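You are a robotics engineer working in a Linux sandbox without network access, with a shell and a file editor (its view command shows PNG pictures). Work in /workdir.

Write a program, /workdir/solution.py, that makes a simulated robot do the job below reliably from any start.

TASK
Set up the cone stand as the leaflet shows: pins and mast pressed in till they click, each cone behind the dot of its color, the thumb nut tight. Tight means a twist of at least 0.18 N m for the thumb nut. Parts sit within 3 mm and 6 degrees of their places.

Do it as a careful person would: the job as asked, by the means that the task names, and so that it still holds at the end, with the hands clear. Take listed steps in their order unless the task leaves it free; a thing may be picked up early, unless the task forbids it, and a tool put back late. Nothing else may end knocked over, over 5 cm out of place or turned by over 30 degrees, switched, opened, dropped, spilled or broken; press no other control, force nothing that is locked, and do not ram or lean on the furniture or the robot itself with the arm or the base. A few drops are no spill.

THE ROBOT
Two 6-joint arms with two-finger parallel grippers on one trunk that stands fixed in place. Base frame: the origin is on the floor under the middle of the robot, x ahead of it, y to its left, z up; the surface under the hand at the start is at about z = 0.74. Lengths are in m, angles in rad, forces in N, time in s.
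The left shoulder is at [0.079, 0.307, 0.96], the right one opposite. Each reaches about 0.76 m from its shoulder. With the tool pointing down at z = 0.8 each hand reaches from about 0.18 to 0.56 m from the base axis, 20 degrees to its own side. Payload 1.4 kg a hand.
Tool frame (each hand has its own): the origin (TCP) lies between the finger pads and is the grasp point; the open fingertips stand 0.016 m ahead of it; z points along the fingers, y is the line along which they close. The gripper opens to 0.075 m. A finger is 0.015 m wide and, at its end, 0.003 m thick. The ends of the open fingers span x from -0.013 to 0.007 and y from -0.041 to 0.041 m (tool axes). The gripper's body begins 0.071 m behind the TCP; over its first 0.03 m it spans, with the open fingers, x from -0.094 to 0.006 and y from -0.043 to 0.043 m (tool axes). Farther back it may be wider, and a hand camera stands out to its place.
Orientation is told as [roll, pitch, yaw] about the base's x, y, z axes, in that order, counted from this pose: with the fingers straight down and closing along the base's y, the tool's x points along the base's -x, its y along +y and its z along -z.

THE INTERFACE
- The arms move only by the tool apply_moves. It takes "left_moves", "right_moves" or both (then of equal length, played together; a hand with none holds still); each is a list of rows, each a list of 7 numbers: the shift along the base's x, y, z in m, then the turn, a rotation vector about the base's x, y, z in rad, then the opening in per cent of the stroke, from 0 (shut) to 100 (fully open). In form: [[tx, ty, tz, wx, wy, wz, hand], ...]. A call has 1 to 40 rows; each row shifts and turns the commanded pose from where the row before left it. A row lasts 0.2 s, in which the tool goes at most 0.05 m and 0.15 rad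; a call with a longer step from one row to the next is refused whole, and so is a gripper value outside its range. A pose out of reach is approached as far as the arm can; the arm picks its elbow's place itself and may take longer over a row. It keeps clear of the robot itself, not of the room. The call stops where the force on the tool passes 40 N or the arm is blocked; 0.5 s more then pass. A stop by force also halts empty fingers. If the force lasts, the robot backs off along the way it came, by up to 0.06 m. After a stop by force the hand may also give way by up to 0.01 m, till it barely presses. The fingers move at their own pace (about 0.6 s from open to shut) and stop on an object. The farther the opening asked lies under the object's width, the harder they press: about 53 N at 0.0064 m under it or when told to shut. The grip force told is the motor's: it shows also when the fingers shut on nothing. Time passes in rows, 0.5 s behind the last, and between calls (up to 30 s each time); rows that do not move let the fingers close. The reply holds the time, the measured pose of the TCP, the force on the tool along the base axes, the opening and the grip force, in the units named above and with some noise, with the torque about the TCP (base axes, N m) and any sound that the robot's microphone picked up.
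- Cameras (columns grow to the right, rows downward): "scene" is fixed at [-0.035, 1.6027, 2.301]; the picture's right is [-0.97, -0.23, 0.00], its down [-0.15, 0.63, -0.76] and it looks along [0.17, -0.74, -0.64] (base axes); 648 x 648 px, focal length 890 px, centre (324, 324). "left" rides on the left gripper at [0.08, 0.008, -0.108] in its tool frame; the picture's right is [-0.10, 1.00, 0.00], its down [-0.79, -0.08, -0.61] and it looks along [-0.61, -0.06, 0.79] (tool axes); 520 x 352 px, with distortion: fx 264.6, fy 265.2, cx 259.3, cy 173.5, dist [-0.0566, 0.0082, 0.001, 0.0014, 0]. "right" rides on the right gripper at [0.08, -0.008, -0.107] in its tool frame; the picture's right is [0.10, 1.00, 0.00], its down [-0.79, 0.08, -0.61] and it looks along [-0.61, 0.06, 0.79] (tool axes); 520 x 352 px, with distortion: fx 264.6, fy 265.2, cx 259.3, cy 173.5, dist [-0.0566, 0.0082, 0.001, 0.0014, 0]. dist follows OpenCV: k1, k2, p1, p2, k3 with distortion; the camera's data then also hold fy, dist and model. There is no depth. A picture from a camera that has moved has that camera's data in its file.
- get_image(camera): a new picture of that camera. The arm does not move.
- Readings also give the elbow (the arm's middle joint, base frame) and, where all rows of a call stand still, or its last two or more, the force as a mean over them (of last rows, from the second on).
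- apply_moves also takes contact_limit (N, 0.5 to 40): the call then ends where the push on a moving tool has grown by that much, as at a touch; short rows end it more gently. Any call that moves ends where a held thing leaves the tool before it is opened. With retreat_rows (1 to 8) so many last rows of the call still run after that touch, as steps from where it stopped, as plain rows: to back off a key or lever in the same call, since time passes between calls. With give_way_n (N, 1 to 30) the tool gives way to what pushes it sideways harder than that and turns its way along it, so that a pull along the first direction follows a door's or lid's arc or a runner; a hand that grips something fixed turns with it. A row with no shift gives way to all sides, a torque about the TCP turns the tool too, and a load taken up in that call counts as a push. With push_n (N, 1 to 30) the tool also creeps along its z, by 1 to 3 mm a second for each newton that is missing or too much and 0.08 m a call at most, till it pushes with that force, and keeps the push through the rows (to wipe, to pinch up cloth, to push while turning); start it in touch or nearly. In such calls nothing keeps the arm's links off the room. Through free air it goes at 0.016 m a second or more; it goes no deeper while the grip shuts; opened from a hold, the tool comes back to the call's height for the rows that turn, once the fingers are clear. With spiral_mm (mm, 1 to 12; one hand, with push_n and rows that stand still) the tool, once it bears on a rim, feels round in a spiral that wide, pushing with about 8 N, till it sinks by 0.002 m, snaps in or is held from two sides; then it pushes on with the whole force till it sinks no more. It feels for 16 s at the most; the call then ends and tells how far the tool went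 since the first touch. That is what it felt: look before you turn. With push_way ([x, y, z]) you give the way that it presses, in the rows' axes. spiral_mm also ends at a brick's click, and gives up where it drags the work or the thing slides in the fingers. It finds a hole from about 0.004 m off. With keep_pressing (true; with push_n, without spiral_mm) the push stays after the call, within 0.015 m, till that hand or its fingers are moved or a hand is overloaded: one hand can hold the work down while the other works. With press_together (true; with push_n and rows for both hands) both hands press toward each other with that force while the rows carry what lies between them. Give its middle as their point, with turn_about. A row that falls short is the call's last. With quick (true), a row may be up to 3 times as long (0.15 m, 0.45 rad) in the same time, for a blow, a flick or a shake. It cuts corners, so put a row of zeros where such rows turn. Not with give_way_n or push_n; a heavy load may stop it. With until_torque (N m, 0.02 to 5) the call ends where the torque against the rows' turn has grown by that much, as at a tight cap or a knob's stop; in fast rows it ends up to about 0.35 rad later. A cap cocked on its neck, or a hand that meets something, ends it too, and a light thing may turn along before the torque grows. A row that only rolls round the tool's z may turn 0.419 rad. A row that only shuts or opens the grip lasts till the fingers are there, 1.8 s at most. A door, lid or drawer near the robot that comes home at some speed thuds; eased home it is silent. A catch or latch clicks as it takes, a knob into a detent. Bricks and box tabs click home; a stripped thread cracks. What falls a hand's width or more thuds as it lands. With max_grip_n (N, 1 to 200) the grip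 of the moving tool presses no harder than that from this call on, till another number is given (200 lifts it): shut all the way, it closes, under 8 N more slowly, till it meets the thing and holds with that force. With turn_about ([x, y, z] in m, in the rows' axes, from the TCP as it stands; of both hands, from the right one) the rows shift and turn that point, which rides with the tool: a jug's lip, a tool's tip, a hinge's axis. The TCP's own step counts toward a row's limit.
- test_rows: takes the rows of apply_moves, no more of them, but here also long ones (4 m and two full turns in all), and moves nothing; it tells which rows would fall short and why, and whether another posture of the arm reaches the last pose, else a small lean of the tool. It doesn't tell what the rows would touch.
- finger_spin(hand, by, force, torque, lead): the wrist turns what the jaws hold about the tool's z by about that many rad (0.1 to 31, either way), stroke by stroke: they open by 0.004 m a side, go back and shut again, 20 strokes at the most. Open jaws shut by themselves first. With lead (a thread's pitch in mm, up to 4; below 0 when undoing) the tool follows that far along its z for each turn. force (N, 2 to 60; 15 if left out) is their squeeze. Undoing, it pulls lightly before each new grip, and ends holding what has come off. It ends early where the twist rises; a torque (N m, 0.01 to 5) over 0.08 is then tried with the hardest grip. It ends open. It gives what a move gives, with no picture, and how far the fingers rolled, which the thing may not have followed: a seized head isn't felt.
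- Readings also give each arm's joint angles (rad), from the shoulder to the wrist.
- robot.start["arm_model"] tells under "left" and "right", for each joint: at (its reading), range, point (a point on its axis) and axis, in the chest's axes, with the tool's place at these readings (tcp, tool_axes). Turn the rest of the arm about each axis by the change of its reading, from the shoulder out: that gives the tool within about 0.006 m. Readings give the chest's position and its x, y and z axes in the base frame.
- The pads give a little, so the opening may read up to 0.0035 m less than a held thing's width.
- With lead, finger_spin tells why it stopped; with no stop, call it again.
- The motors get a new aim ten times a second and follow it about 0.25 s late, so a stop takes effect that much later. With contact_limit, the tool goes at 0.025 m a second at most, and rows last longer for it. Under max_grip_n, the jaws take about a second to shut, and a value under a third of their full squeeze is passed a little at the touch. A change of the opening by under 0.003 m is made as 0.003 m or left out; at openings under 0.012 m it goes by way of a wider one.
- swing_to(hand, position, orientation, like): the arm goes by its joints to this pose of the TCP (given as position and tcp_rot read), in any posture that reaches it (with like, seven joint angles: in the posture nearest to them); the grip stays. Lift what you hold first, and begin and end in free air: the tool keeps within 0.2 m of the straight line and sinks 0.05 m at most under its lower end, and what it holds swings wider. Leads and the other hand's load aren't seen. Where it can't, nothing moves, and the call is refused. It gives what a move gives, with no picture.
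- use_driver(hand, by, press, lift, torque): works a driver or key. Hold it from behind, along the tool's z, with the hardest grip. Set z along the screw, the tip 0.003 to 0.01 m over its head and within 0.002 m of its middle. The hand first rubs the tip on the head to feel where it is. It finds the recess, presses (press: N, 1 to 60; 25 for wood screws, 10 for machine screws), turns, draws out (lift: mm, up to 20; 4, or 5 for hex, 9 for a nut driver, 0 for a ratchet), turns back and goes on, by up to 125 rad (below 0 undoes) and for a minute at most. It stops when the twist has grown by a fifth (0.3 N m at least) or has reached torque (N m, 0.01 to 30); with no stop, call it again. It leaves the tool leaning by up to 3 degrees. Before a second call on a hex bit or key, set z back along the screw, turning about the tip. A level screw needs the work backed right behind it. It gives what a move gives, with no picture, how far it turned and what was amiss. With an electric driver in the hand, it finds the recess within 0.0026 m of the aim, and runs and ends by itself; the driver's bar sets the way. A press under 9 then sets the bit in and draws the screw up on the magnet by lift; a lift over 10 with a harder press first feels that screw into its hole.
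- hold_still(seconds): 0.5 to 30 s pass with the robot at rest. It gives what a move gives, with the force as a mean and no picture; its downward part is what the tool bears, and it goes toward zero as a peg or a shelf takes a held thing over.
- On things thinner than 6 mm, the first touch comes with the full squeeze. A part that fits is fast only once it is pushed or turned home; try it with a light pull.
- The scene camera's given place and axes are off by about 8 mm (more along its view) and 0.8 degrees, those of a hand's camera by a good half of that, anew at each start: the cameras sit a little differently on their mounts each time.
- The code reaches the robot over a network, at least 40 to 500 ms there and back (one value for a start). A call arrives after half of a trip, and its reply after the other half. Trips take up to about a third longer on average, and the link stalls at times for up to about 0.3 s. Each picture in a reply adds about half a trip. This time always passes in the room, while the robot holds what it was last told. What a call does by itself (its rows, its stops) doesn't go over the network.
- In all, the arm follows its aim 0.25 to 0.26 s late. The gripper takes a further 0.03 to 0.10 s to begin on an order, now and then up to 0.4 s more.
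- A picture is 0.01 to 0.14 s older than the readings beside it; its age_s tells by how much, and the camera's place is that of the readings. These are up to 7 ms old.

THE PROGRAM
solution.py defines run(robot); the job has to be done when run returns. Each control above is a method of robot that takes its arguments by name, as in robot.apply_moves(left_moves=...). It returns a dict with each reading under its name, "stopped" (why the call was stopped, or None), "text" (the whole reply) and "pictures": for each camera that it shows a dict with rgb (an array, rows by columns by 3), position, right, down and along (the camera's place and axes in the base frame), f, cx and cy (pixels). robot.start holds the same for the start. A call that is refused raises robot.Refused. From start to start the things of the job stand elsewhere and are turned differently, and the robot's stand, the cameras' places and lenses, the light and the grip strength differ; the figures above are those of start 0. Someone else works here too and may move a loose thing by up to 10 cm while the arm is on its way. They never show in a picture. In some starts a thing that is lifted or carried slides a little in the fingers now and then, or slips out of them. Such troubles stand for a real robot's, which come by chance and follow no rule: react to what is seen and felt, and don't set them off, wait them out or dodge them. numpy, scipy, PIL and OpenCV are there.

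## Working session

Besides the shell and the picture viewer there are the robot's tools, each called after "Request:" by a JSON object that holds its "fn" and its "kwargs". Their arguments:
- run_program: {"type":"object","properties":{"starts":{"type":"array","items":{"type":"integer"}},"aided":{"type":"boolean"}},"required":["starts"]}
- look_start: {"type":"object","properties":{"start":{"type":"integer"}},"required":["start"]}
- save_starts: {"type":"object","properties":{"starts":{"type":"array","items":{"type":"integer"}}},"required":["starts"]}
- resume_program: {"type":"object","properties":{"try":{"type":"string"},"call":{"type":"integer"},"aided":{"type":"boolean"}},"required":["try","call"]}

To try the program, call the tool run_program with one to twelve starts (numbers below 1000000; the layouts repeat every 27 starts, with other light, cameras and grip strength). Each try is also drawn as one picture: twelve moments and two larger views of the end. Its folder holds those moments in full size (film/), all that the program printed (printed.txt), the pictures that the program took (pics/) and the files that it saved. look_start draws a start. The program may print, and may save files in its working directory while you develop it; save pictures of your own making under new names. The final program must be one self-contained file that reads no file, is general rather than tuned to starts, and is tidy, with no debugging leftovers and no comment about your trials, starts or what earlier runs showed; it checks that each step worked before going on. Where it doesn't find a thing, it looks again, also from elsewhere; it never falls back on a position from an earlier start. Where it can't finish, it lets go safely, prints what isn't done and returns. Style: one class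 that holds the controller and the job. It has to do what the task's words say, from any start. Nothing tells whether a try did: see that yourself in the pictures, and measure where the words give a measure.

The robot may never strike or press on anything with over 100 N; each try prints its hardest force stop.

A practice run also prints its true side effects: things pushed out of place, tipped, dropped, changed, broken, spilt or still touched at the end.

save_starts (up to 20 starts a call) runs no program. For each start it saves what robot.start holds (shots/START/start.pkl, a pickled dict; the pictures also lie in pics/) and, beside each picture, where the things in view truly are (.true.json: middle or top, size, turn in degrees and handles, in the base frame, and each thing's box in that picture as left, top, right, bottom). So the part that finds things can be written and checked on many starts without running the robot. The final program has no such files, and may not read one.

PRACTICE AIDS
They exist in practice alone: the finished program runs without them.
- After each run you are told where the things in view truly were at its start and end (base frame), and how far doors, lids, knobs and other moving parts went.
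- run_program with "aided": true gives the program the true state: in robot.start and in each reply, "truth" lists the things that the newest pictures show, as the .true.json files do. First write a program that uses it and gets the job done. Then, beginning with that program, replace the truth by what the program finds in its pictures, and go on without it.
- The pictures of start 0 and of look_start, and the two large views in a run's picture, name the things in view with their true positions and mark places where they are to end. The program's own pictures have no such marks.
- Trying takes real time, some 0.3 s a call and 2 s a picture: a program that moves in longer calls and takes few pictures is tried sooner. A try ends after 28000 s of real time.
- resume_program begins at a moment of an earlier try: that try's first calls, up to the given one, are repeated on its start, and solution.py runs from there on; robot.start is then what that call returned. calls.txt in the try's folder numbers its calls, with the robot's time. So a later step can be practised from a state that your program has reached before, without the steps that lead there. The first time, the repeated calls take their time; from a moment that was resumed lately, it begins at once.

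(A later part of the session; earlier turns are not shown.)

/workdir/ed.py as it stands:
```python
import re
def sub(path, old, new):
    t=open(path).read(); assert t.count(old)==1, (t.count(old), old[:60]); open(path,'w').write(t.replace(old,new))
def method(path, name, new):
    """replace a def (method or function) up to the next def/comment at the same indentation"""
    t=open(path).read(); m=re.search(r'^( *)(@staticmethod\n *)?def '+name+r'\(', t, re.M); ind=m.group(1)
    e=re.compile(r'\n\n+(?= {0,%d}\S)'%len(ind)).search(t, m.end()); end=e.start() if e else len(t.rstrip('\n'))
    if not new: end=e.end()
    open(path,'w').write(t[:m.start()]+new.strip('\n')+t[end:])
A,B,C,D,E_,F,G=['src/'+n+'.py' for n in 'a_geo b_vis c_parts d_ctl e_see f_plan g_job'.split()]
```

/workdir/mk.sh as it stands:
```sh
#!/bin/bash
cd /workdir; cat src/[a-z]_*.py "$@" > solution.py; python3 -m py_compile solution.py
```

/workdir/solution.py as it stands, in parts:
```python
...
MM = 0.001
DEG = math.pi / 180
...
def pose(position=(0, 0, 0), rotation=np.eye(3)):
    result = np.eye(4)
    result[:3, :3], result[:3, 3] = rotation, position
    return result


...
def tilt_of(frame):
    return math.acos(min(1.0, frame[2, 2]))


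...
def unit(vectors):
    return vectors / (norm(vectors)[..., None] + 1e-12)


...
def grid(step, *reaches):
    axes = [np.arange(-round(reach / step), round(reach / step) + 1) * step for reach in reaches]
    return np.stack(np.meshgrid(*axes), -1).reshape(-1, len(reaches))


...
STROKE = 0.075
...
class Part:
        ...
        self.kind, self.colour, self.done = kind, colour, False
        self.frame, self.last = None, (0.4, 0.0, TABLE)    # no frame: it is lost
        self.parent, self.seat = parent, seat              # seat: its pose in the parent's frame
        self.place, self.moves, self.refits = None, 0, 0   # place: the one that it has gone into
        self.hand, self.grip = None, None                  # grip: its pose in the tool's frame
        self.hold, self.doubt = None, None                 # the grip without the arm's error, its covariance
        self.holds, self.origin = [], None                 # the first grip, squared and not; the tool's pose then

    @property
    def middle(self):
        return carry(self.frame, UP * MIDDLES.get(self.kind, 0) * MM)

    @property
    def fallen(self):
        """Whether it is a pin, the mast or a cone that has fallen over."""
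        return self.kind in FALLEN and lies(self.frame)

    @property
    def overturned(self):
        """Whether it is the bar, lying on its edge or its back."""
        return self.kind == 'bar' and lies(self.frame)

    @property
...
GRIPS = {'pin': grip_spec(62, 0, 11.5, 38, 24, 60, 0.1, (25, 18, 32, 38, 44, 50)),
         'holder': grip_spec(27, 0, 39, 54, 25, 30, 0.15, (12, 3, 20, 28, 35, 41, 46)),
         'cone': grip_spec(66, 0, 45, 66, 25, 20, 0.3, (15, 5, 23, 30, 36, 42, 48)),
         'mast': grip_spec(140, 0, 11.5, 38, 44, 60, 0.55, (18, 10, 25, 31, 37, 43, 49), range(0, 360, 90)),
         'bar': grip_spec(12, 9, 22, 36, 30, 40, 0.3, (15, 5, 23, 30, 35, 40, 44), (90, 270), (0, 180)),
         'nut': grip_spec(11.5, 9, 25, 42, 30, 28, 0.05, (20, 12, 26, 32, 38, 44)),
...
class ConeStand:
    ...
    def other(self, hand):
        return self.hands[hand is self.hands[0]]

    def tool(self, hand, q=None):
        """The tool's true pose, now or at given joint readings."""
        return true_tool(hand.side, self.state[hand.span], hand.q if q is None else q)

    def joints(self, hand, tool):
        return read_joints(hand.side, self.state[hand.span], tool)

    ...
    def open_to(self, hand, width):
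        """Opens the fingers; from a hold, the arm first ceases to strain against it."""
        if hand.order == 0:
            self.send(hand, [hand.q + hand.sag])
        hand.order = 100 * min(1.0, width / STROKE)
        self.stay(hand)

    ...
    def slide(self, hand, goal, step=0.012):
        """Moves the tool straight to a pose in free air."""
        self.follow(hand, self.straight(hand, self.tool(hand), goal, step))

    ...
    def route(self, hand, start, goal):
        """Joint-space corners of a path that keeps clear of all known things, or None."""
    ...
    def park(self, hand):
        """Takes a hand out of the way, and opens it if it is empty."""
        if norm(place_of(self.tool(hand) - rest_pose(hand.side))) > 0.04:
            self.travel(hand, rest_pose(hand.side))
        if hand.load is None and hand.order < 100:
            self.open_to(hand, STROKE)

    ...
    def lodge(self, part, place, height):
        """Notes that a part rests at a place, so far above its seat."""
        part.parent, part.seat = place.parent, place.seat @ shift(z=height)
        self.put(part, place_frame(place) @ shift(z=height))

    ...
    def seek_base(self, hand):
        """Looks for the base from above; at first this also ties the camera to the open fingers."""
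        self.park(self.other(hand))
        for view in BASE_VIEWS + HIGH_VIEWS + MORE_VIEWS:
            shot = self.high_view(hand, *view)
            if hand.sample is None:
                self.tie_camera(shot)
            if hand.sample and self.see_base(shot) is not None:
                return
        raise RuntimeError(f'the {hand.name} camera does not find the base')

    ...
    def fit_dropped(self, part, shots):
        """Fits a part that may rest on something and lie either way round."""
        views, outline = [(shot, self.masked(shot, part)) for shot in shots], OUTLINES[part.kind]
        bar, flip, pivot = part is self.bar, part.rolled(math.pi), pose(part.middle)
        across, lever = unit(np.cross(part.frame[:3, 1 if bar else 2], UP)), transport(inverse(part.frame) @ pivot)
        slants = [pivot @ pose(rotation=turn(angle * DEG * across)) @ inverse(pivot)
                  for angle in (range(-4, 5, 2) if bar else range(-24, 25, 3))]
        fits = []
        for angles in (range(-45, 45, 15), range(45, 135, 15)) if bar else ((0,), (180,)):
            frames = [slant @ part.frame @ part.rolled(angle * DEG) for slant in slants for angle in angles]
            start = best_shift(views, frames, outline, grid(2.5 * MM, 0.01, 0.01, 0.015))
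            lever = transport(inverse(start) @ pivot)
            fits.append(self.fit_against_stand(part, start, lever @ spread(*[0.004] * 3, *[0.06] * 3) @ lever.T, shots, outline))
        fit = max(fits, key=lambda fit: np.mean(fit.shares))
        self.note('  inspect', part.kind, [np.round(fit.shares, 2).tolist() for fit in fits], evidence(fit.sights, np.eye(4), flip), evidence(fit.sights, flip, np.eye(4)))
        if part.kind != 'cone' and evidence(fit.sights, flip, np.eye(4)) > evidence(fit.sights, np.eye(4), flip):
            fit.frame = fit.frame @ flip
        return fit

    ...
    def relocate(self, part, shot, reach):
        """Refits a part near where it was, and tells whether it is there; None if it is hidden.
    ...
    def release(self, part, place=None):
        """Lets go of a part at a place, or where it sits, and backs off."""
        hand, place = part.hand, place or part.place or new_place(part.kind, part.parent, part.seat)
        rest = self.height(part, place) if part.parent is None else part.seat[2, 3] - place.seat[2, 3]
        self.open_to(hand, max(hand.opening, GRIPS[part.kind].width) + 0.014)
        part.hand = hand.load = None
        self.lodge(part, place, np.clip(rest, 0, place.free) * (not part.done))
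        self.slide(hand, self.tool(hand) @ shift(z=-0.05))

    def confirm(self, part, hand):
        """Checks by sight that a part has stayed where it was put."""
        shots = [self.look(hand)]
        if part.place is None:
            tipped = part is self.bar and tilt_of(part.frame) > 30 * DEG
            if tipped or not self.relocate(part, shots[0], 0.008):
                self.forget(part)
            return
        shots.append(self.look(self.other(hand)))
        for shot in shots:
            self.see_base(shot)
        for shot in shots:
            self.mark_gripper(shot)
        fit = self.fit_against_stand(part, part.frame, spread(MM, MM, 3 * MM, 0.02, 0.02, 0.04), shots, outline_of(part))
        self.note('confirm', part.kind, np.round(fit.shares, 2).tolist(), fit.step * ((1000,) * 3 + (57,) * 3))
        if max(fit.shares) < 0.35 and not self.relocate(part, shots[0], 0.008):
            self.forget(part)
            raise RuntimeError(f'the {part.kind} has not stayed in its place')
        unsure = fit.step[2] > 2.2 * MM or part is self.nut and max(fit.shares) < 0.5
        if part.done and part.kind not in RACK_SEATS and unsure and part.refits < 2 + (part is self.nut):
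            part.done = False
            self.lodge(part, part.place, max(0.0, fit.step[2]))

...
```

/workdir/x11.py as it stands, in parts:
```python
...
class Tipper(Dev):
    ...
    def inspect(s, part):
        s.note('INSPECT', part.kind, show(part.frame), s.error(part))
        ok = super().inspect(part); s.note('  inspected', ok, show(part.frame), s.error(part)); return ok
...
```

Request:
{"fn": "run_program", "kwargs": {"starts": [230,237,240,243,245,247], "aided": true}}

```text
start 230: the program ran to its end; ended at 184 s after 98 calls; force stops 0; side effects: none; picture: runs/038_start230/film.png
truly, at the start (base frame, m): cone stand base middle [0.557, -0.089, 0.762], turned -87.0 degrees; cone holder middle [0.435, 0.278, 0.763], turned -113.0 degrees; yellow thread cone middle [0.622, -0.458, 0.791], turned 79.0 degrees; cone holder middle [0.411, 0.058, 0.755], turned 44.0 degrees; green thread cone middle [0.526, -0.326, 0.791], turned -89.0 degrees; cone holder middle [0.491, 0.462, 0.755], turned 84.0 degrees; red thread cone middle [0.52, -0.461, 0.791], turned -89.0 degrees; cone holder middle [0.392, -0.111, 0.755], turned -146.0 degrees; blue thread cone middle [0.62, -0.301, 0.791], turned 125.0 degrees; thread guide bar middle [0.379, -0.337, 0.753], turned -76.0 degrees; spool pin middle [0.536, 0.325, 0.793], turned -90.0 degrees; spool pin middle [0.536, 0.265, 0.793], turned -90.0 degrees; spool pin middle [0.536, 0.205, 0.793], turned -90.0 degrees; spool pin middle [0.536, 0.145, 0.793], turned -90.0 degrees; square mast middle [0.616, 0.265, 0.843], turned -90.0 degrees; thumb nut middle [0.595, 0.17, 0.755], turned -30.0 degrees
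truly, at the end (base frame, m): cone stand base middle [0.557, -0.089, 0.762], turned -87.0 degrees; cone holder middle [0.435, 0.278, 0.763], turned -113.0 degrees; yellow thread cone middle [0.622, -0.458, 0.791], turned 79.0 degrees; cone holder middle [0.411, 0.058, 0.755], turned 44.0 degrees; green thread cone middle [0.526, -0.326, 0.791], turned -89.0 degrees; cone holder middle [0.491, 0.462, 0.755], turned 84.0 degrees; red thread cone middle [0.52, -0.461, 0.791], turned -89.0 degrees; cone holder middle [0.392, -0.111, 0.755], turned -146.0 degrees; blue thread cone middle [0.62, -0.301, 0.791], turned 125.0 degrees; thread guide bar middle [0.423, -0.701, 0.748], turned 43.0 degrees; spool pin middle [0.536, 0.325, 0.793], turned -90.0 degrees; spool pin middle [0.536, 0.265, 0.793], turned -90.0 degrees; spool pin middle [0.536, 0.205, 0.793], turned -90.0 degrees; spool pin middle [0.536, 0.145, 0.793], turned -90.0 degrees; square mast middle [0.616, 0.265, 0.843], turned -90.0 degrees; thumb nut middle [0.595, 0.17, 0.755], turned -30.0 degrees
from 10 via 63 ease 0.41: ERR [ 64.   48.2 -15.7] tilt 47.3/0
no plan from 47

start 237: the program ran to its end; ended at 406 s after 187 calls; force stops 0; side effects: none; picture: runs/038_start237/film.png
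truly, at the start (base frame, m): cone stand base middle [0.502, 0.076, 0.762], turned -85.0 degrees; cone holder middle [0.34, 0.176, 0.755], turned -177.0 degrees; yellow thread cone middle [0.557, -0.328, 0.791], turned -93.0 degrees; cone holder middle [0.601, 0.607, 0.755], turned 99.0 degrees; green thread cone middle [0.474, -0.179, 0.791], turned -93.0 degrees; cone holder middle [0.367, -0.023, 0.755], turned -102.0 degrees; red thread cone middle [0.457, -0.313, 0.791], turned -93.0 degrees; cone holder middle [0.598, 0.507, 0.763], turned 43.0 degrees; blue thread cone middle [0.575, -0.147, 0.791], turned -39.0 degrees; thread guide bar middle [0.416, -0.237, 0.756], turned -179.0 degrees; spool pin middle [0.486, 0.475, 0.793], turned -90.0 degrees; spool pin middle [0.486, 0.415, 0.793], turned -90.0 degrees; spool pin middle [0.486, 0.355, 0.793], turned -90.0 degrees; spool pin middle [0.486, 0.295, 0.793], turned -90.0 degrees; square mast middle [0.566, 0.415, 0.843], turned -90.0 degrees; thumb nut middle [0.561, 0.315, 0.755], turned -90.0 degrees
truly, at the end (base frame, m): cone stand base middle [0.502, 0.076, 0.762], turned -85.0 degrees; cone holder middle [0.34, 0.176, 0.755], turned -177.0 degrees; yellow thread cone middle [0.557, -0.328, 0.791], turned -93.0 degrees; cone holder middle [0.601, 0.607, 0.755], turned 99.0 degrees; green thread cone middle [0.474, -0.179, 0.791], turned -93.0 degrees; cone holder middle [0.367, -0.023, 0.755], turned -102.0 degrees; red thread cone middle [0.457, -0.313, 0.791], turned -93.0 degrees; cone holder middle [0.598, 0.507, 0.763], turned 43.0 degrees; blue thread cone middle [0.575, -0.147, 0.791], turned -39.0 degrees; thread guide bar middle [0.357, -0.554, 0.748], turned 135.0 degrees; spool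 pin middle [0.486, 0.475, 0.793], turned -90.0 degrees; spool pin middle [0.486, 0.415, 0.793], turned -90.0 degrees; spool pin middle [0.486, 0.355, 0.793], turned -90.0 degrees; spool pin middle [0.486, 0.295, 0.793], turned -90.0 degrees; square mast middle [0.566, 0.415, 0.843], turned -90.0 degrees; thumb nut middle [0.561, 0.315, 0.755], turned -90.0 degrees
from 1 via 63 ease 0.54: ERR [ 0.9 -0.6  2.4] tilt 1.0/0
from 1 via 63 ease 0.67: ERR [ 0.  -1.8  2.5] tilt 1.8/0
from 2 via 63 ease 0.67: ERR [-0.2 -1.3  2.4] tilt 1.8/0
from 2 via 63 ease 0.67: ERR [ 0.2 -1.6  3.5] tilt 1.6/0

start 240: the program ran to its end; ended at 533 s after 221 calls; force stops 0; side effects: none; picture: runs/038_start240/film.png
truly, at the start (base frame, m): cone stand base middle [0.404, -0.032, 0.762], turned -95.0 degrees; cone holder middle [0.506, 0.459, 0.755], turned -117.0 degrees; yellow thread cone middle [0.465, -0.429, 0.791], turned -94.0 degrees; cone holder middle [0.259, 0.028, 0.755], turned -32.0 degrees; green thread cone middle [0.386, -0.278, 0.791], turned -94.0 degrees; cone holder middle [0.293, 0.208, 0.763], turned 139.0 degrees; red thread cone middle [0.366, -0.412, 0.791], turned -94.0 degrees; cone holder middle [0.233, -0.139, 0.755], turned 111.0 degrees; blue thread cone middle [0.479, -0.309, 0.791], turned -94.0 degrees; thread guide bar middle [0.286, -0.346, 0.756], turned -94.0 degrees; spool pin middle [0.386, 0.375, 0.793], turned -90.0 degrees; spool pin middle [0.386, 0.315, 0.793], turned -90.0 degrees; spool pin middle [0.386, 0.255, 0.793], turned -90.0 degrees; spool pin middle [0.386, 0.195, 0.793], turned -90.0 degrees; square mast middle [0.466, 0.315, 0.843], turned -90.0 degrees; thumb nut middle [0.469, 0.228, 0.755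], turned -121.0 degrees
truly, at the end (base frame, m): cone stand base middle [0.404, -0.032, 0.762], turned -95.0 degrees; cone holder middle [0.506, 0.459, 0.755], turned -117.0 degrees; yellow thread cone middle [0.465, -0.429, 0.791], turned -94.0 degrees; green thread cone middle [0.386, -0.278, 0.791], turned -94.0 degrees; cone holder middle [0.293, 0.208, 0.763], turned 139.0 degrees; red thread cone middle [0.366, -0.412, 0.791], turned -94.0 degrees; cone holder middle [0.233, -0.139, 0.755], turned 111.0 degrees; blue thread cone middle [0.479, -0.309, 0.791], turned -94.0 degrees; thread guide bar middle [0.222, -0.625, 0.748], turned -93.0 degrees; square mast middle [0.466, 0.315, 0.843], turned -90.0 degrees; cone stand thread parts board middle [0.385, -0.353, 0.744], turned -94.0 degrees; doll quilt middle [0.591, -0.582, 0.759], its own corners [[0.567, -0.625, 0.741], [0.502, -0.571, 0.741], [0.722, -0.583, 0.741], [0.674, -0.697, 0.741]], 26% lying open; cone stand pin parts board middle [0.366, 0.285, 0.759], turned -90.0 degrees
from 7 via 63 ease 0.68: ERR [-3.2 -3.   3.9] tilt 1.6/0
from 2 via 63 ease 0.68: ERR [-2.9 -2.1  5.2] tilt 1.3/0
from 1 via 63 ease 0.68: ERR [-3.1 -2.   5.3] tilt 1.0/0
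from 1 via 63 ease 0.68: ERR [-12.5   7.    4.1] tilt 178.5/0
from 179 via 117 ease 0.88: ERR [-3.5 -1.8  5.5] tilt 1.0/0

start 243: the program ran to its end; ended at 403 s after 191 calls; force stops 0; side effects: none; picture: runs/038_start243/film.png
truly, at the start (base frame, m): cone stand base middle [0.456, -0.08, 0.762], turned -90.0 degrees; cone holder middle [0.365, 0.287, 0.763], turned -61.0 degrees; yellow thread cone middle [0.487, -0.445, 0.791], turned -176.0 degrees; cone holder middle [0.308, -0.07, 0.755], turned 138.0 degrees; green thread cone middle [0.391, -0.284, 0.791], turned -74.0 degrees; cone holder middle [0.366, 0.202, 0.763], turned 81.0 degrees; red thread cone middle [0.401, -0.452, 0.791], turned -87.0 degrees; cone holder middle [0.272, 0.222, 0.762], turned 167.0 degrees; blue thread cone middle [0.483, -0.316, 0.791], turned 115.0 degrees; thread guide bar middle [0.304, -0.442, 0.756], turned 95.0 degrees; spool pin middle [0.426, 0.324, 0.793], turned -86.0 degrees; spool pin middle [0.43, 0.264, 0.793], turned -86.0 degrees; spool pin middle [0.434, 0.205, 0.793], turned -86.0 degrees; spool pin middle [0.438, 0.145, 0.793], turned -86.0 degrees; square mast middle [0.509, 0.27, 0.843], turned -86.0 degrees; thumb nut middle [0.511, 0.17, 0.755], turned -86.0 degrees
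truly, at the end (base frame, m): cone stand base middle [0.456, -0.08, 0.762], turned -90.0 degrees; cone holder middle [0.365, 0.287, 0.763], turned -61.0 degrees; yellow thread cone middle [0.487, -0.445, 0.791], turned -176.0 degrees; cone holder middle [0.308, -0.07, 0.755], turned 138.0 degrees; green thread cone middle [0.391, -0.284, 0.791], turned -74.0 degrees; cone holder middle [0.366, 0.202, 0.763], turned 81.0 degrees; red thread cone middle [0.401, -0.452, 0.791], turned -87.0 degrees; cone holder middle [0.272, 0.222, 0.762], turned 167.0 degrees; blue thread cone middle [0.483, -0.316, 0.791], turned 115.0 degrees; thread guide bar middle [0.312, -0.686, 0.748], turned 135.0 degrees; spool pin middle [0.426, 0.324, 0.793], turned -86.0 degrees; spool pin middle [0.43, 0.264, 0.793], turned -86.0 degrees; spool pin middle [0.434, 0.205, 0.793], turned -86.0 degrees; spool pin middle [0.438, 0.145, 0.793], turned -86.0 degrees; square mast middle [0.509, 0.27, 0.843], turned -86.0 degrees; thumb nut middle [0.511, 0.17, 0.755], turned -86.0 degrees
from 2 via 63 ease 0.44: ERR [-4.7  0.   4.7] tilt 1.2/0
from 1 via 63 ease 0.68: ERR [-4.8 -0.2  4.7] tilt 1.1/0
from 1 via 63 ease 0.68: ERR [-4.9  0.2  4.5] tilt 1.2/0
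from 1 via 63 ease 0.68: ERR [-3.6 -0.4  4.8] tilt 1.0/0

start 245: the program ran to its end; ended at 533 s after 232 calls; force stops 0; side effects: none; picture: runs/038_start245/film.png
truly, at the start (base frame, m): cone stand base middle [0.432, 0.064, 0.762], turned -84.0 degrees; cone holder middle [0.332, 0.592, 0.755], turned 135.0 degrees; yellow thread cone middle [0.521, -0.329, 0.791], turned -73.0 degrees; cone holder middle [0.467, 0.538, 0.76], turned -71.0 degrees; green thread cone middle [0.411, -0.17, 0.791], turned -90.0 degrees; cone holder middle [0.286, 0.162, 0.755], turned -144.0 degrees; red thread cone middle [0.401, -0.305, 0.791], turned -90.0 degrees; cone holder middle [0.375, 0.323, 0.763], turned -14.0 degrees; blue thread cone middle [0.489, -0.147, 0.791], turned -118.0 degrees; thread guide bar middle [0.275, -0.132, 0.755], turned -81.0 degrees; spool pin middle [0.436, 0.475, 0.793], turned -90.0 degrees; spool pin middle [0.436, 0.415, 0.793], turned -90.0 degrees; spool pin middle [0.436, 0.355, 0.793], turned -90.0 degrees; spool pin middle [0.436, 0.295, 0.793], turned -90.0 degrees; square mast middle [0.516, 0.415, 0.843], turned -90.0 degrees; thumb nut middle [0.511, 0.315, 0.755], turned -90.0 degrees
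truly, at the end (base frame, m): cone stand base middle [0.432, 0.064, 0.762], turned -84.0 degrees; cone holder middle [0.332, 0.592, 0.755], turned 135.0 degrees; yellow thread cone middle [0.514, -0.315, 0.791], turned -85.0 degrees; cone holder middle [0.467, 0.538, 0.76], turned -71.0 degrees; green thread cone middle [0.411, -0.17, 0.791], turned -90.0 degrees; cone holder middle [0.286, 0.162, 0.755], turned -144.0 degrees; red thread cone middle [0.401, -0.305, 0.791], turned -90.0 degrees; cone holder middle [0.375, 0.323, 0.763], turned -14.0 degrees; blue thread cone middle [0.489, -0.147, 0.791], turned -118.0 degrees; thread guide bar middle [0.36, -0.492, 0.752], turned 91.0 degrees; spool pin middle [0.436, 0.475, 0.793], turned -90.0 degrees; spool pin middle [0.436, 0.415, 0.793], turned -90.0 degrees; spool pin middle [0.436, 0.355, 0.793], turned -90.0 degrees; spool pin middle [0.436, 0.295, 0.793], turned -90.0 degrees; square mast middle [0.516, 0.415, 0.843], turned -90.0 degrees; thumb nut middle [0.511, 0.315, 0.755], turned -90.0 degrees
from 10 via 63 ease 0.59: ERR [-6.9 -0.7  2.2] tilt 0.7/0
from 1 via 63 ease 0.59: ERR [-7.2 -0.   2.1] tilt 0.8/0
from 1 via 63 ease 0.59: ERR [-6.9 -1.   1.8] tilt 0.8/0
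from 1 via 63 ease 0.59: ERR [-6.8 -0.1  1.7] tilt 90.6/90
Trouble: a pose is out of the right arm's reach.

start 247: the program ran to its end; ended at 413 s after 187 calls; force stops 0; side effects: none; picture: runs/038_start247/film.png
truly, at the start (base frame, m): cone stand base middle [0.404, 0.061, 0.762], turned -88.0 degrees; cone holder middle [0.225, 0.417, 0.762], turned 111.0 degrees; yellow thread cone middle [0.485, -0.32, 0.791], turned -89.0 degrees; cone holder middle [0.263, 0.011, 0.755], turned -118.0 degrees; green thread cone middle [0.394, -0.165, 0.791], turned 23.0 degrees; cone holder middle [0.21, 0.331, 0.759], turned -92.0 degrees; red thread cone middle [0.385, -0.312, 0.791], turned -89.0 degrees; cone holder middle [0.288, 0.602, 0.755], turned -48.0 degrees; blue thread cone middle [0.476, -0.186, 0.791], turned 6.0 degrees; thread guide bar middle [0.293, -0.321, 0.756], turned 98.0 degrees; spool pin middle [0.386, 0.475, 0.793], turned -90.0 degrees; spool pin middle [0.386, 0.415, 0.793], turned -90.0 degrees; spool pin middle [0.386, 0.355, 0.793], turned -90.0 degrees; spool pin middle [0.386, 0.295, 0.793], turned -90.0 degrees; square mast middle [0.466, 0.415, 0.843], turned -90.0 degrees; thumb nut middle [0.461, 0.315, 0.755], turned -90.0 degrees
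truly, at the end (base frame, m): cone stand base middle [0.404, 0.061, 0.762], turned -88.0 degrees; cone holder middle [0.225, 0.417, 0.762], turned 111.0 degrees; yellow thread cone middle [0.485, -0.32, 0.791], turned -89.0 degrees; cone holder middle [0.263, 0.011, 0.755], turned -118.0 degrees; green thread cone middle [0.394, -0.165, 0.791], turned 23.0 degrees; cone holder middle [0.21, 0.331, 0.759], turned -92.0 degrees; red thread cone middle [0.385, -0.312, 0.791], turned -89.0 degrees; cone holder middle [0.288, 0.602, 0.755], turned -48.0 degrees; blue thread cone middle [0.476, -0.186, 0.791], turned 6.0 degrees; thread guide bar middle [0.39, -0.474, 0.752], turned 136.0 degrees; spool pin middle [0.386, 0.475, 0.793], turned -90.0 degrees; spool pin middle [0.386, 0.415, 0.793], turned -90.0 degrees; spool pin middle [0.386, 0.355, 0.793], turned -90.0 degrees; spool pin middle [0.386, 0.295, 0.793], turned -90.0 degrees; square mast middle [0.466, 0.415, 0.843], turned -90.0 degrees; thumb nut middle [0.461, 0.315, 0.755], turned -90.0 degrees
from 2 via 63 ease 0.56: ERR [-2.8  2.2  0.1] tilt 2.3/3
from 2 via 63 ease 0.61: ERR [-2.   1.8  1. ] tilt 2.3/3
from 2 via 63 ease 0.68: ERR [-2.3  1.8  0.7] tilt 2.4/3
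from 2 via 63 ease 0.68: ERR [-1.9  1.5 -0.3] tilt 2.3/3
```

```bash
cd /workdir; grep -v "checkpoint\|  fit \|lookouts\|wide" runs/038_start237/log.txt | sed -n '/GRASP/,$p' | cut -c1-200 | head -22; echo; grep -v "checkpoint\|  fit \|lookouts\|wide" runs/038_start245/log.txt | tail -32 | cut -c1-200
```

```text
[65 t122] GRASP bar  right az 90 lean 23 follow 1 roll 0 past 0 ease 0.54 [ 412.7 -236.8  745.8] yaw -88.8 tilt 0.7
[74 t140]   shut 21.8
[76 t141] measure bar [0.89] marks 108/115 grip [ 0.9 -1.4 -0.3  0.3  0.3  0. ]
[76 t141] DELIVER bar None [ 369.  -527.   752.4] yaw -135.0 tilt 63.0
[78 t149] measure bar [0.92] marks 0/0 grip [-0.4  0.5 -2.7 -0.3 -2.4 -0. ]
[78 t149]     at [-28.3   1.1  16.5] ERR [ 0.  -2.8  0.1] tilt 59.8/63
[79 t151]     stroke [ 0.1  2.  -0.8  0.1 -0.1  0.2] sag [ 2.8  0.2  1.9 -6.6 -4.8 13.7] lag [ 3.4 12.9  7.9  8.4 11.2  4.8]
[80 t151] measure bar [0.9] marks 0/0 grip [ 0.2 -0.1  0.   0.  -0.9  0. ]
[80 t151]     at [-2.3  1.9  0.6] ERR [-1.8 -4.7 -0.6] tilt 62.0/66
[81 t152]   press 0 w0.0 aim -3.0 at [ 0.9  0.7 -2.3] rot [ 0.  -0.1  0.4] F [0.  2.  0.9]
[85 t156]   placed False 
[89 t161] INSPECT bar [ 377.2 -516.9  738.2] yaw 45.7 tilt 4.0 ERR [ 0.1 -2.  -1.8] tilt 4.0/0
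[95 t176]   inspect bar [[0.98, 0.93, 0.96], [0.71, 0.86, 0.58]] 112.8 0.0
[95 t176]   inspected True [ 377.5 -516.   742.4] yaw 45.3 tilt 1.0 ERR [ 0.9 -0.6  2.4] tilt 1.0/0
[95 t176] GRASP bar  right az 270 lean 15 follow 1 roll 0 past 0 ease 0.67 [ 377.5 -516.   742.4] yaw 45.3 tilt 1.0
[104 t218]   shut 21.8
[106 t219] measure bar [0.93] marks 0/0 grip [-0.4  3.  -0.1  0.5  2.2 -0.1]
[106 t219] DELIVER bar None [ 359.  -549.   752.4] yaw 45.0 tilt 63.0
[108 t225] measure bar [0.92] marks 0/0 grip [ 0.2 -0.1 -0.  -0.  -0.7  0. ]
[108 t225]     at [-29.3  -0.2  15.9] ERR [4.2 2.6 3.5] tilt 61.9/60
[109 t227]     stroke [ 2.2 -0.5  1.4 -0.2 -0.4 -0.3] sag [-3.3 -1.3 -2.6  0.7  4.9 -1.5] lag [ 3.5 14.2 11.3  8.1 10.1  6.6]
[110 t227] measure bar [0.92] marks 0/0 grip [ 0.  -0.1 -0.1 -0.  -0.1 -0. ]

[173 t407] measure bar [0.96] marks 0/0 grip [-0.7  0.3  0.4 -0.1  2.2 -0. ]
[173 t407]     at [-30.8  -0.3  17.8] ERR [-4.3 -0.2  2.3] tilt 64.8/68
[174 t409]     stroke [ 1.3 -0.7  1.1 -0.2 -0.3 -0.4] sag [-3.4 -0.5  1.4 -2.3  6.6 -3.1] lag [ 4.7 14.   6.1  7.4 10.5  5. ]
[175 t409] measure bar [0.94] marks 0/0 grip [ 0.7  0.2  0.2  0.1 -2.9  0. ]
[175 t409]     at [-0.7 -0.5  2.7] ERR [-5.3 -1.5  2.2] tilt 59.8/65
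[176 t412]     stroke [-0.7 -0.1 -0.6 -0.1 -0.1 -0.3] sag [-2.4  2.2 -2.3  1.5  6.1 -3.1] lag [ 4.5 14.5  6.8  6.7 10.6  5. ]
[177 t412] measure bar [0.96] marks 0/0 grip [-0.5  0.   0.  -0.   2.1 -0. ]
[177 t412]     at [-3.8 -0.1  0.8] ERR [-5.5 -1.1  1.5] tilt 65.0/69
[178 t413]   press 0 w0.0 aim -3.0 at [ 0.  -1.1  1.9] rot [-0.5  1.4  0.7] F [ 5.6  1.5 -2.9]
[179 t415]   press 2 w0.8 aim -3.0 at [ 0.2 -1.   1. ] rot [-0.3  0.5  0.4] F [1.3 0.3 1.3]
[183 t419]   placed False 
[187 t425] INSPECT bar [ 332.8 -500.9  751.8] yaw -129.2 tilt 98.5 ERR [-8.1 -2.  -0.4] tilt 98.5/90
[193 t442]   inspect bar [[1.0, 0.96, 0.98], [0.63, 0.88, 0.6]] 35.6 -57.0
[193 t442]   inspected True [ 334.  -499.1  752.8] yaw -163.7 tilt 90.6 ERR [-6.8 -0.1  1.7] tilt 90.6/90
[193 t442] GRASP bar  right az 270 lean 15 follow 1 roll 0 past 0 ease 0.62 [ 334.  -499.1  752.8] yaw -163.7 tilt 90.6
[202 t482]   shut 16.7
[204 t484] measure bar [0.95] marks 0/0 grip [ 5.  -1.1  1.  -1.5 -4.9 -0.6]
[204 t484] DELIVER bar None [ 379.6 -468.4  749.9] yaw -135.0 tilt 40.0
[204 t484] TROUBLE RuntimeError("a pose is out of the right arm's reach") ['step:2730', 'deliver:2663', 'deliver:2163', 'travel:1291', 'joints_for:1083']
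[204 t484] recover
[211 t496] DELIVER bar None [ 358.9 -496.   749.9] yaw 0.0 tilt 40.0
[214 t505] measure bar [0.97] marks 0/0 grip [ 1.9  0.4  0.   0.3 -1.3  1.7]
[214 t505]     at [-20.4  -0.6  25.4] ERR [-4.  -4.3  2.6] tilt 39.2/54
[215 t507]     stroke [-0.6  1.9  1.7 -0.2 -0.3  0.4] sag [-3.9  1.9 -2.6 -5.2 -0.7 -0.2] lag [ 4.5 12.8  5.8  8.7  9.6  5.9]
[216 t507] measure bar [0.98] marks 0/0 grip [ 1.4 -0.4  0.2  0.2 -0.2 -0.5]
[216 t507]     at [-1.2  1.6  4.2] ERR [-2.8 -6.1  2. ] tilt 39.5/54
[217 t509]   press 0 w0.0 aim -3.0 at [ 6.2 -0.9  3.7] rot [-0.5 -1.6  0.1] F [-0.2  3.1  3.6]
[218 t511]   press 2 w0.8 aim -3.0 at [ 5.3 -1.8  3.2] rot [-0.4 -1.6 -0.2] F [-0.3  2.7  5.7]
[222 t514]   placed False 
[226 t520] INSPECT bar [ 357.6 -492.5  741.7] yaw 1.5 tilt 0.9 ERR [-6.9 -1.2 -2.3] tilt 0.9/2
[232 t533]   inspect bar [[0.99, 0.95, 0.93], [0.55, 0.89, 0.74]] 121.4 1.7999999999999998
[232 t533]   inspected True [ 358.2 -491.3  746. ] yaw 1.6 tilt 1.5 ERR [-6.4 -0.1  2. ] tilt 1.5/2
```

```bash
cd /workdir && cat > e33.py <<'EOF'
from ed import *
sub(C,"""    @property
    def stance(self):""","""    @property
    def tipped(self):
        \"\"\"Whether it is the bar, set down so far tilted that it tips over.\"\"\"
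        return self.kind == 'bar' and tilt_of(self.frame) > 30 * DEG

    @property
    def stance(self):""")
sub(G,"""        self.open_to(hand, max(hand.opening, GRIPS[part.kind].width) + 0.014)
        part.hand = hand.load = None
        self.lodge(part, place, np.clip(rest, 0, place.free) * (not part.done))
""","""        self.open_to(hand, hand.opening + 0.006 if part.tipped else max(hand.opening, GRIPS[part.kind].width) + 0.014)
        part.hand = hand.load = None
        self.lodge(part, place, np.clip(rest, 0, place.free) * (not part.done))
        if part.tipped:    # drawn off level, the lower finger makes way for it and the upper one pulls it over
            self.slide(hand, pose(-0.025 * unit(self.tool(hand)[:3, 2] * (1, 1, 0))) @ self.tool(hand), 0.004)
""")
sub(G,"""            tipped = part is self.bar and tilt_of(part.frame) > 30 * DEG
            if tipped or not self.relocate(part, shots[0], 0.008):
""","""            if not (self.inspect(part) if part.tipped else self.relocate(part, shots[0], 0.008)):
""")
sub(E_,"""                self.park(self.other(hand))
                if self.route(hand, hand.q, self.joints(hand, option.tool)) is not None:
""","""                self.park(self.other(hand))
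                if self.route(hand, hand.q, self.joints(hand, option.tool)) is not None:
                    self.open_to(hand, STROKE)
""") if False else None
sub(E_,"grid(2.5 * MM, 0.01, 0.01, 0.015)","grid(2.5 * MM, 0.0125, 0.0125, 0.0125)")
EOF
python3 e33.py && ./mk.sh dev.py x11.py && python3 -c "import ast;ast.parse(open('solution.py').read())"
```

```text
(no output)
```

Request:
{"fn": "run_program", "kwargs": {"starts": [237,240,243,247], "aided": true}}

```text
start 237: the program ran to its end; ended at 541 s after 243 calls; force stops 0; side effects: cs bar is still touched; picture: runs/039_start237/film.png
truly, at the start (base frame, m): cone stand base middle [0.502, 0.076, 0.762], turned -85.0 degrees; cone holder middle [0.34, 0.176, 0.755], turned -177.0 degrees; yellow thread cone middle [0.557, -0.328, 0.791], turned -93.0 degrees; cone holder middle [0.601, 0.607, 0.755], turned 99.0 degrees; green thread cone middle [0.474, -0.179, 0.791], turned -93.0 degrees; cone holder middle [0.367, -0.023, 0.755], turned -102.0 degrees; red thread cone middle [0.457, -0.313, 0.791], turned -93.0 degrees; cone holder middle [0.598, 0.507, 0.763], turned 43.0 degrees; blue thread cone middle [0.575, -0.147, 0.791], turned -39.0 degrees; thread guide bar middle [0.416, -0.237, 0.756], turned -179.0 degrees; spool pin middle [0.486, 0.475, 0.793], turned -90.0 degrees; spool pin middle [0.486, 0.415, 0.793], turned -90.0 degrees; spool pin middle [0.486, 0.355, 0.793], turned -90.0 degrees; spool pin middle [0.486, 0.295, 0.793], turned -90.0 degrees; square mast middle [0.566, 0.415, 0.843], turned -90.0 degrees; thumb nut middle [0.561, 0.315, 0.755], turned -90.0 degrees
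truly, at the end (base frame, m): cone stand base middle [0.502, 0.076, 0.762], turned -85.0 degrees; cone holder middle [0.34, 0.176, 0.755], turned -177.0 degrees; yellow thread cone middle [0.56, -0.31, 0.791], turned -88.0 degrees; cone holder middle [0.601, 0.607, 0.755], turned 99.0 degrees; green thread cone middle [0.474, -0.179, 0.791], turned -93.0 degrees; cone holder middle [0.367, -0.023, 0.755], turned -102.0 degrees; red thread cone middle [0.457, -0.313, 0.791], turned -93.0 degrees; cone holder middle [0.598, 0.507, 0.763], turned 43.0 degrees; blue thread cone middle [0.575, -0.147, 0.791], turned -39.0 degrees; thread guide bar middle [0.364, -0.563, 0.748], turned 132.0 degrees; spool pin middle [0.486, 0.475, 0.793], turned -90.0 degrees; spool pin middle [0.486, 0.415, 0.793], turned -90.0 degrees; spool pin middle [0.486, 0.355, 0.793], turned -90.0 degrees; spool pin middle [0.486, 0.295, 0.793], turned -90.0 degrees; square mast middle [0.566, 0.415, 0.843], turned -90.0 degrees; thumb nut middle [0.561, 0.315, 0.755], turned -90.0 degrees
from 7 via 63 ease 0.47: ERR [-0.2 -1.   1.9] tilt 2.4/3
from 2 via 63 ease 0.67: ERR [-0.7  0.4  3.8] tilt 1.1/0
from 1 via 63 ease 0.67: ERR [ 9.7 15.1 -2.9] tilt 100.1/0
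Trouble: the fingers did not get round the bar.
Trouble: the bar has left the fingers.
Trouble: a pose is out of the right arm's reach.
Trouble: the fingers did not get round the bar.
CRASH RuntimeError('a step keeps failing')

start 240: the program ran to its end; ended at 688 s after 292 calls; force stops 0; side effects: cs bar on the floor; picture: runs/039_start240/film.png
truly, at the start (base frame, m): cone stand base middle [0.404, -0.032, 0.762], turned -95.0 degrees; cone holder middle [0.506, 0.459, 0.755], turned -117.0 degrees; yellow thread cone middle [0.465, -0.429, 0.791], turned -94.0 degrees; cone holder middle [0.259, 0.028, 0.755], turned -32.0 degrees; green thread cone middle [0.386, -0.278, 0.791], turned -94.0 degrees; cone holder middle [0.293, 0.208, 0.763], turned 139.0 degrees; red thread cone middle [0.366, -0.412, 0.791], turned -94.0 degrees; cone holder middle [0.233, -0.139, 0.755], turned 111.0 degrees; blue thread cone middle [0.479, -0.309, 0.791], turned -94.0 degrees; thread guide bar middle [0.286, -0.346, 0.756], turned -94.0 degrees; spool pin middle [0.386, 0.375, 0.793], turned -90.0 degrees; spool pin middle [0.386, 0.315, 0.793], turned -90.0 degrees; spool pin middle [0.386, 0.255, 0.793], turned -90.0 degrees; spool pin middle [0.386, 0.195, 0.793], turned -90.0 degrees; square mast middle [0.466, 0.315, 0.843], turned -90.0 degrees; thumb nut middle [0.469, 0.228, 0.755], turned -121.0 degrees
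truly, at the end (base frame, m): cone stand base middle [0.404, -0.032, 0.762], turned -95.0 degrees; cone holder middle [0.506, 0.459, 0.755], turned -117.0 degrees; yellow thread cone middle [0.465, -0.429, 0.791], turned -94.0 degrees; green thread cone middle [0.386, -0.278, 0.791], turned -94.0 degrees; cone holder middle [0.293, 0.208, 0.763], turned 139.0 degrees; red thread cone middle [0.366, -0.412, 0.791], turned -94.0 degrees; cone holder middle [0.233, -0.139, 0.755], turned 111.0 degrees; blue thread cone middle [0.479, -0.309, 0.791], turned -94.0 degrees; thread guide bar middle [-0.053, -0.734, 0.011], turned -145.0 degrees; spool pin middle [0.386, 0.375, 0.793], turned -90.0 degrees; spool pin middle [0.386, 0.315, 0.793], turned -90.0 degrees; spool pin middle [0.386, 0.255, 0.793], turned -90.0 degrees; spool pin middle [0.386, 0.195, 0.793], turned -90.0 degrees; square mast middle [0.466, 0.315, 0.843], turned -90.0 degrees; thumb nut middle [0.469, 0.228, 0.755], turned -121.0 degrees; cone stand pin parts board middle [0.366, 0.285, 0.759], turned -90.0 degrees
from 5 via 63 ease 0.68: ERR [-0.1  3.6  1.1] tilt 176.2/0
Trouble: the bar is not found.
Trouble: the bar is not found.
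Trouble: the bar is not found.
Trouble: the bar is not found.
CRASH RuntimeError('a step keeps failing')

start 243: the program ran to its end; ended at 594 s after 293 calls; force stops 0; side effects: cs bar on the floor; picture: runs/039_start243/film.png
truly, at the start (base frame, m): cone stand base middle [0.456, -0.08, 0.762], turned -90.0 degrees; cone holder middle [0.365, 0.287, 0.763], turned -61.0 degrees; yellow thread cone middle [0.487, -0.445, 0.791], turned -176.0 degrees; cone holder middle [0.308, -0.07, 0.755], turned 138.0 degrees; green thread cone middle [0.391, -0.284, 0.791], turned -74.0 degrees; cone holder middle [0.366, 0.202, 0.763], turned 81.0 degrees; red thread cone middle [0.401, -0.452, 0.791], turned -87.0 degrees; cone holder middle [0.272, 0.222, 0.762], turned 167.0 degrees; blue thread cone middle [0.483, -0.316, 0.791], turned 115.0 degrees; thread guide bar middle [0.304, -0.442, 0.756], turned 95.0 degrees; spool pin middle [0.426, 0.324, 0.793], turned -86.0 degrees; spool pin middle [0.43, 0.264, 0.793], turned -86.0 degrees; spool pin middle [0.434, 0.205, 0.793], turned -86.0 degrees; spool pin middle [0.438, 0.145, 0.793], turned -86.0 degrees; square mast middle [0.509, 0.27, 0.843], turned -86.0 degrees; thumb nut middle [0.511, 0.17, 0.755], turned -86.0 degrees
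truly, at the end (base frame, m): cone stand base middle [0.456, -0.08, 0.762], turned -90.0 degrees; cone holder middle [0.365, 0.287, 0.763], turned -61.0 degrees; yellow thread cone middle [0.487, -0.445, 0.791], turned -176.0 degrees; cone holder middle [0.308, -0.07, 0.755], turned 138.0 degrees; green thread cone middle [0.391, -0.284, 0.791], turned -74.0 degrees; cone holder middle [0.366, 0.202, 0.763], turned 81.0 degrees; red thread cone middle [0.401, -0.452, 0.791], turned -87.0 degrees; cone holder middle [0.272, 0.222, 0.762], turned 167.0 degrees; blue thread cone middle [0.483, -0.316, 0.791], turned 115.0 degrees; spool pin middle [0.426, 0.324, 0.793], turned -86.0 degrees; spool pin middle [0.43, 0.264, 0.793], turned -86.0 degrees; spool pin middle [0.434, 0.205, 0.793], turned -86.0 degrees; spool pin middle [0.438, 0.145, 0.793], turned -86.0 degrees; square mast middle [0.509, 0.27, 0.843], turned -86.0 degrees; thumb nut middle [0.511, 0.17, 0.755], turned -86.0 degrees; cone stand pin parts board middle [0.412, 0.233, 0.759], turned -86.0 degrees
from 2 via 63 ease 0.43: ERR [-0.4  2.2  3. ] tilt 178.4/0
Trouble: the bar is not found.
Trouble: the bar is not found.
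Trouble: the bar is not found.
Trouble: the bar is not found.
CRASH RuntimeError('a step keeps failing')

start 247: the program ran to its end; ended at 391 s after 173 calls; force stops 0; side effects: none; picture: runs/039_start247/film.png
truly, at the start (base frame, m): cone stand base middle [0.404, 0.061, 0.762], turned -88.0 degrees; cone holder middle [0.225, 0.417, 0.762], turned 111.0 degrees; yellow thread cone middle [0.485, -0.32, 0.791], turned -89.0 degrees; cone holder middle [0.263, 0.011, 0.755], turned -118.0 degrees; green thread cone middle [0.394, -0.165, 0.791], turned 23.0 degrees; cone holder middle [0.21, 0.331, 0.759], turned -92.0 degrees; red thread cone middle [0.385, -0.312, 0.791], turned -89.0 degrees; cone holder middle [0.288, 0.602, 0.755], turned -48.0 degrees; blue thread cone middle [0.476, -0.186, 0.791], turned 6.0 degrees; thread guide bar middle [0.293, -0.321, 0.756], turned 98.0 degrees; spool pin middle [0.386, 0.475, 0.793], turned -90.0 degrees; spool pin middle [0.386, 0.415, 0.793], turned -90.0 degrees; spool pin middle [0.386, 0.355, 0.793], turned -90.0 degrees; spool pin middle [0.386, 0.295, 0.793], turned -90.0 degrees; square mast middle [0.466, 0.415, 0.843], turned -90.0 degrees; thumb nut middle [0.461, 0.315, 0.755], turned -90.0 degrees
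truly, at the end (base frame, m): cone stand base middle [0.404, 0.061, 0.762], turned -88.0 degrees; cone holder middle [0.225, 0.417, 0.762], turned 111.0 degrees; yellow thread cone middle [0.485, -0.32, 0.791], turned -89.0 degrees; cone holder middle [0.263, 0.011, 0.755], turned -118.0 degrees; green thread cone middle [0.394, -0.165, 0.791], turned 23.0 degrees; cone holder middle [0.21, 0.331, 0.759], turned -92.0 degrees; red thread cone middle [0.385, -0.312, 0.791], turned -89.0 degrees; cone holder middle [0.288, 0.602, 0.755], turned -48.0 degrees; blue thread cone middle [0.476, -0.186, 0.791], turned 6.0 degrees; thread guide bar middle [0.273, -0.591, 0.748], turned 137.0 degrees; spool pin middle [0.386, 0.475, 0.793], turned -90.0 degrees; spool pin middle [0.386, 0.415, 0.793], turned -90.0 degrees; spool pin middle [0.386, 0.355, 0.793], turned -90.0 degrees; spool pin middle [0.386, 0.295, 0.793], turned -90.0 degrees; square mast middle [0.466, 0.415, 0.843], turned -90.0 degrees; thumb nut middle [0.461, 0.315, 0.755], turned -90.0 degrees
from 2 via 63 ease 0.67: ERR [-3.5  1.8  2.5] tilt 1.9/0
from 2 via 63 ease 0.68: ERR [-2.4  3.1  0.3] tilt 1.8/0
from 2 via 63 ease 0.68: ERR [-2.6  3.6  0.2] tilt 1.9/0
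from 2 via 63 ease 0.68: ERR [-3.6  4.3  2. ] tilt 1.9/0
```

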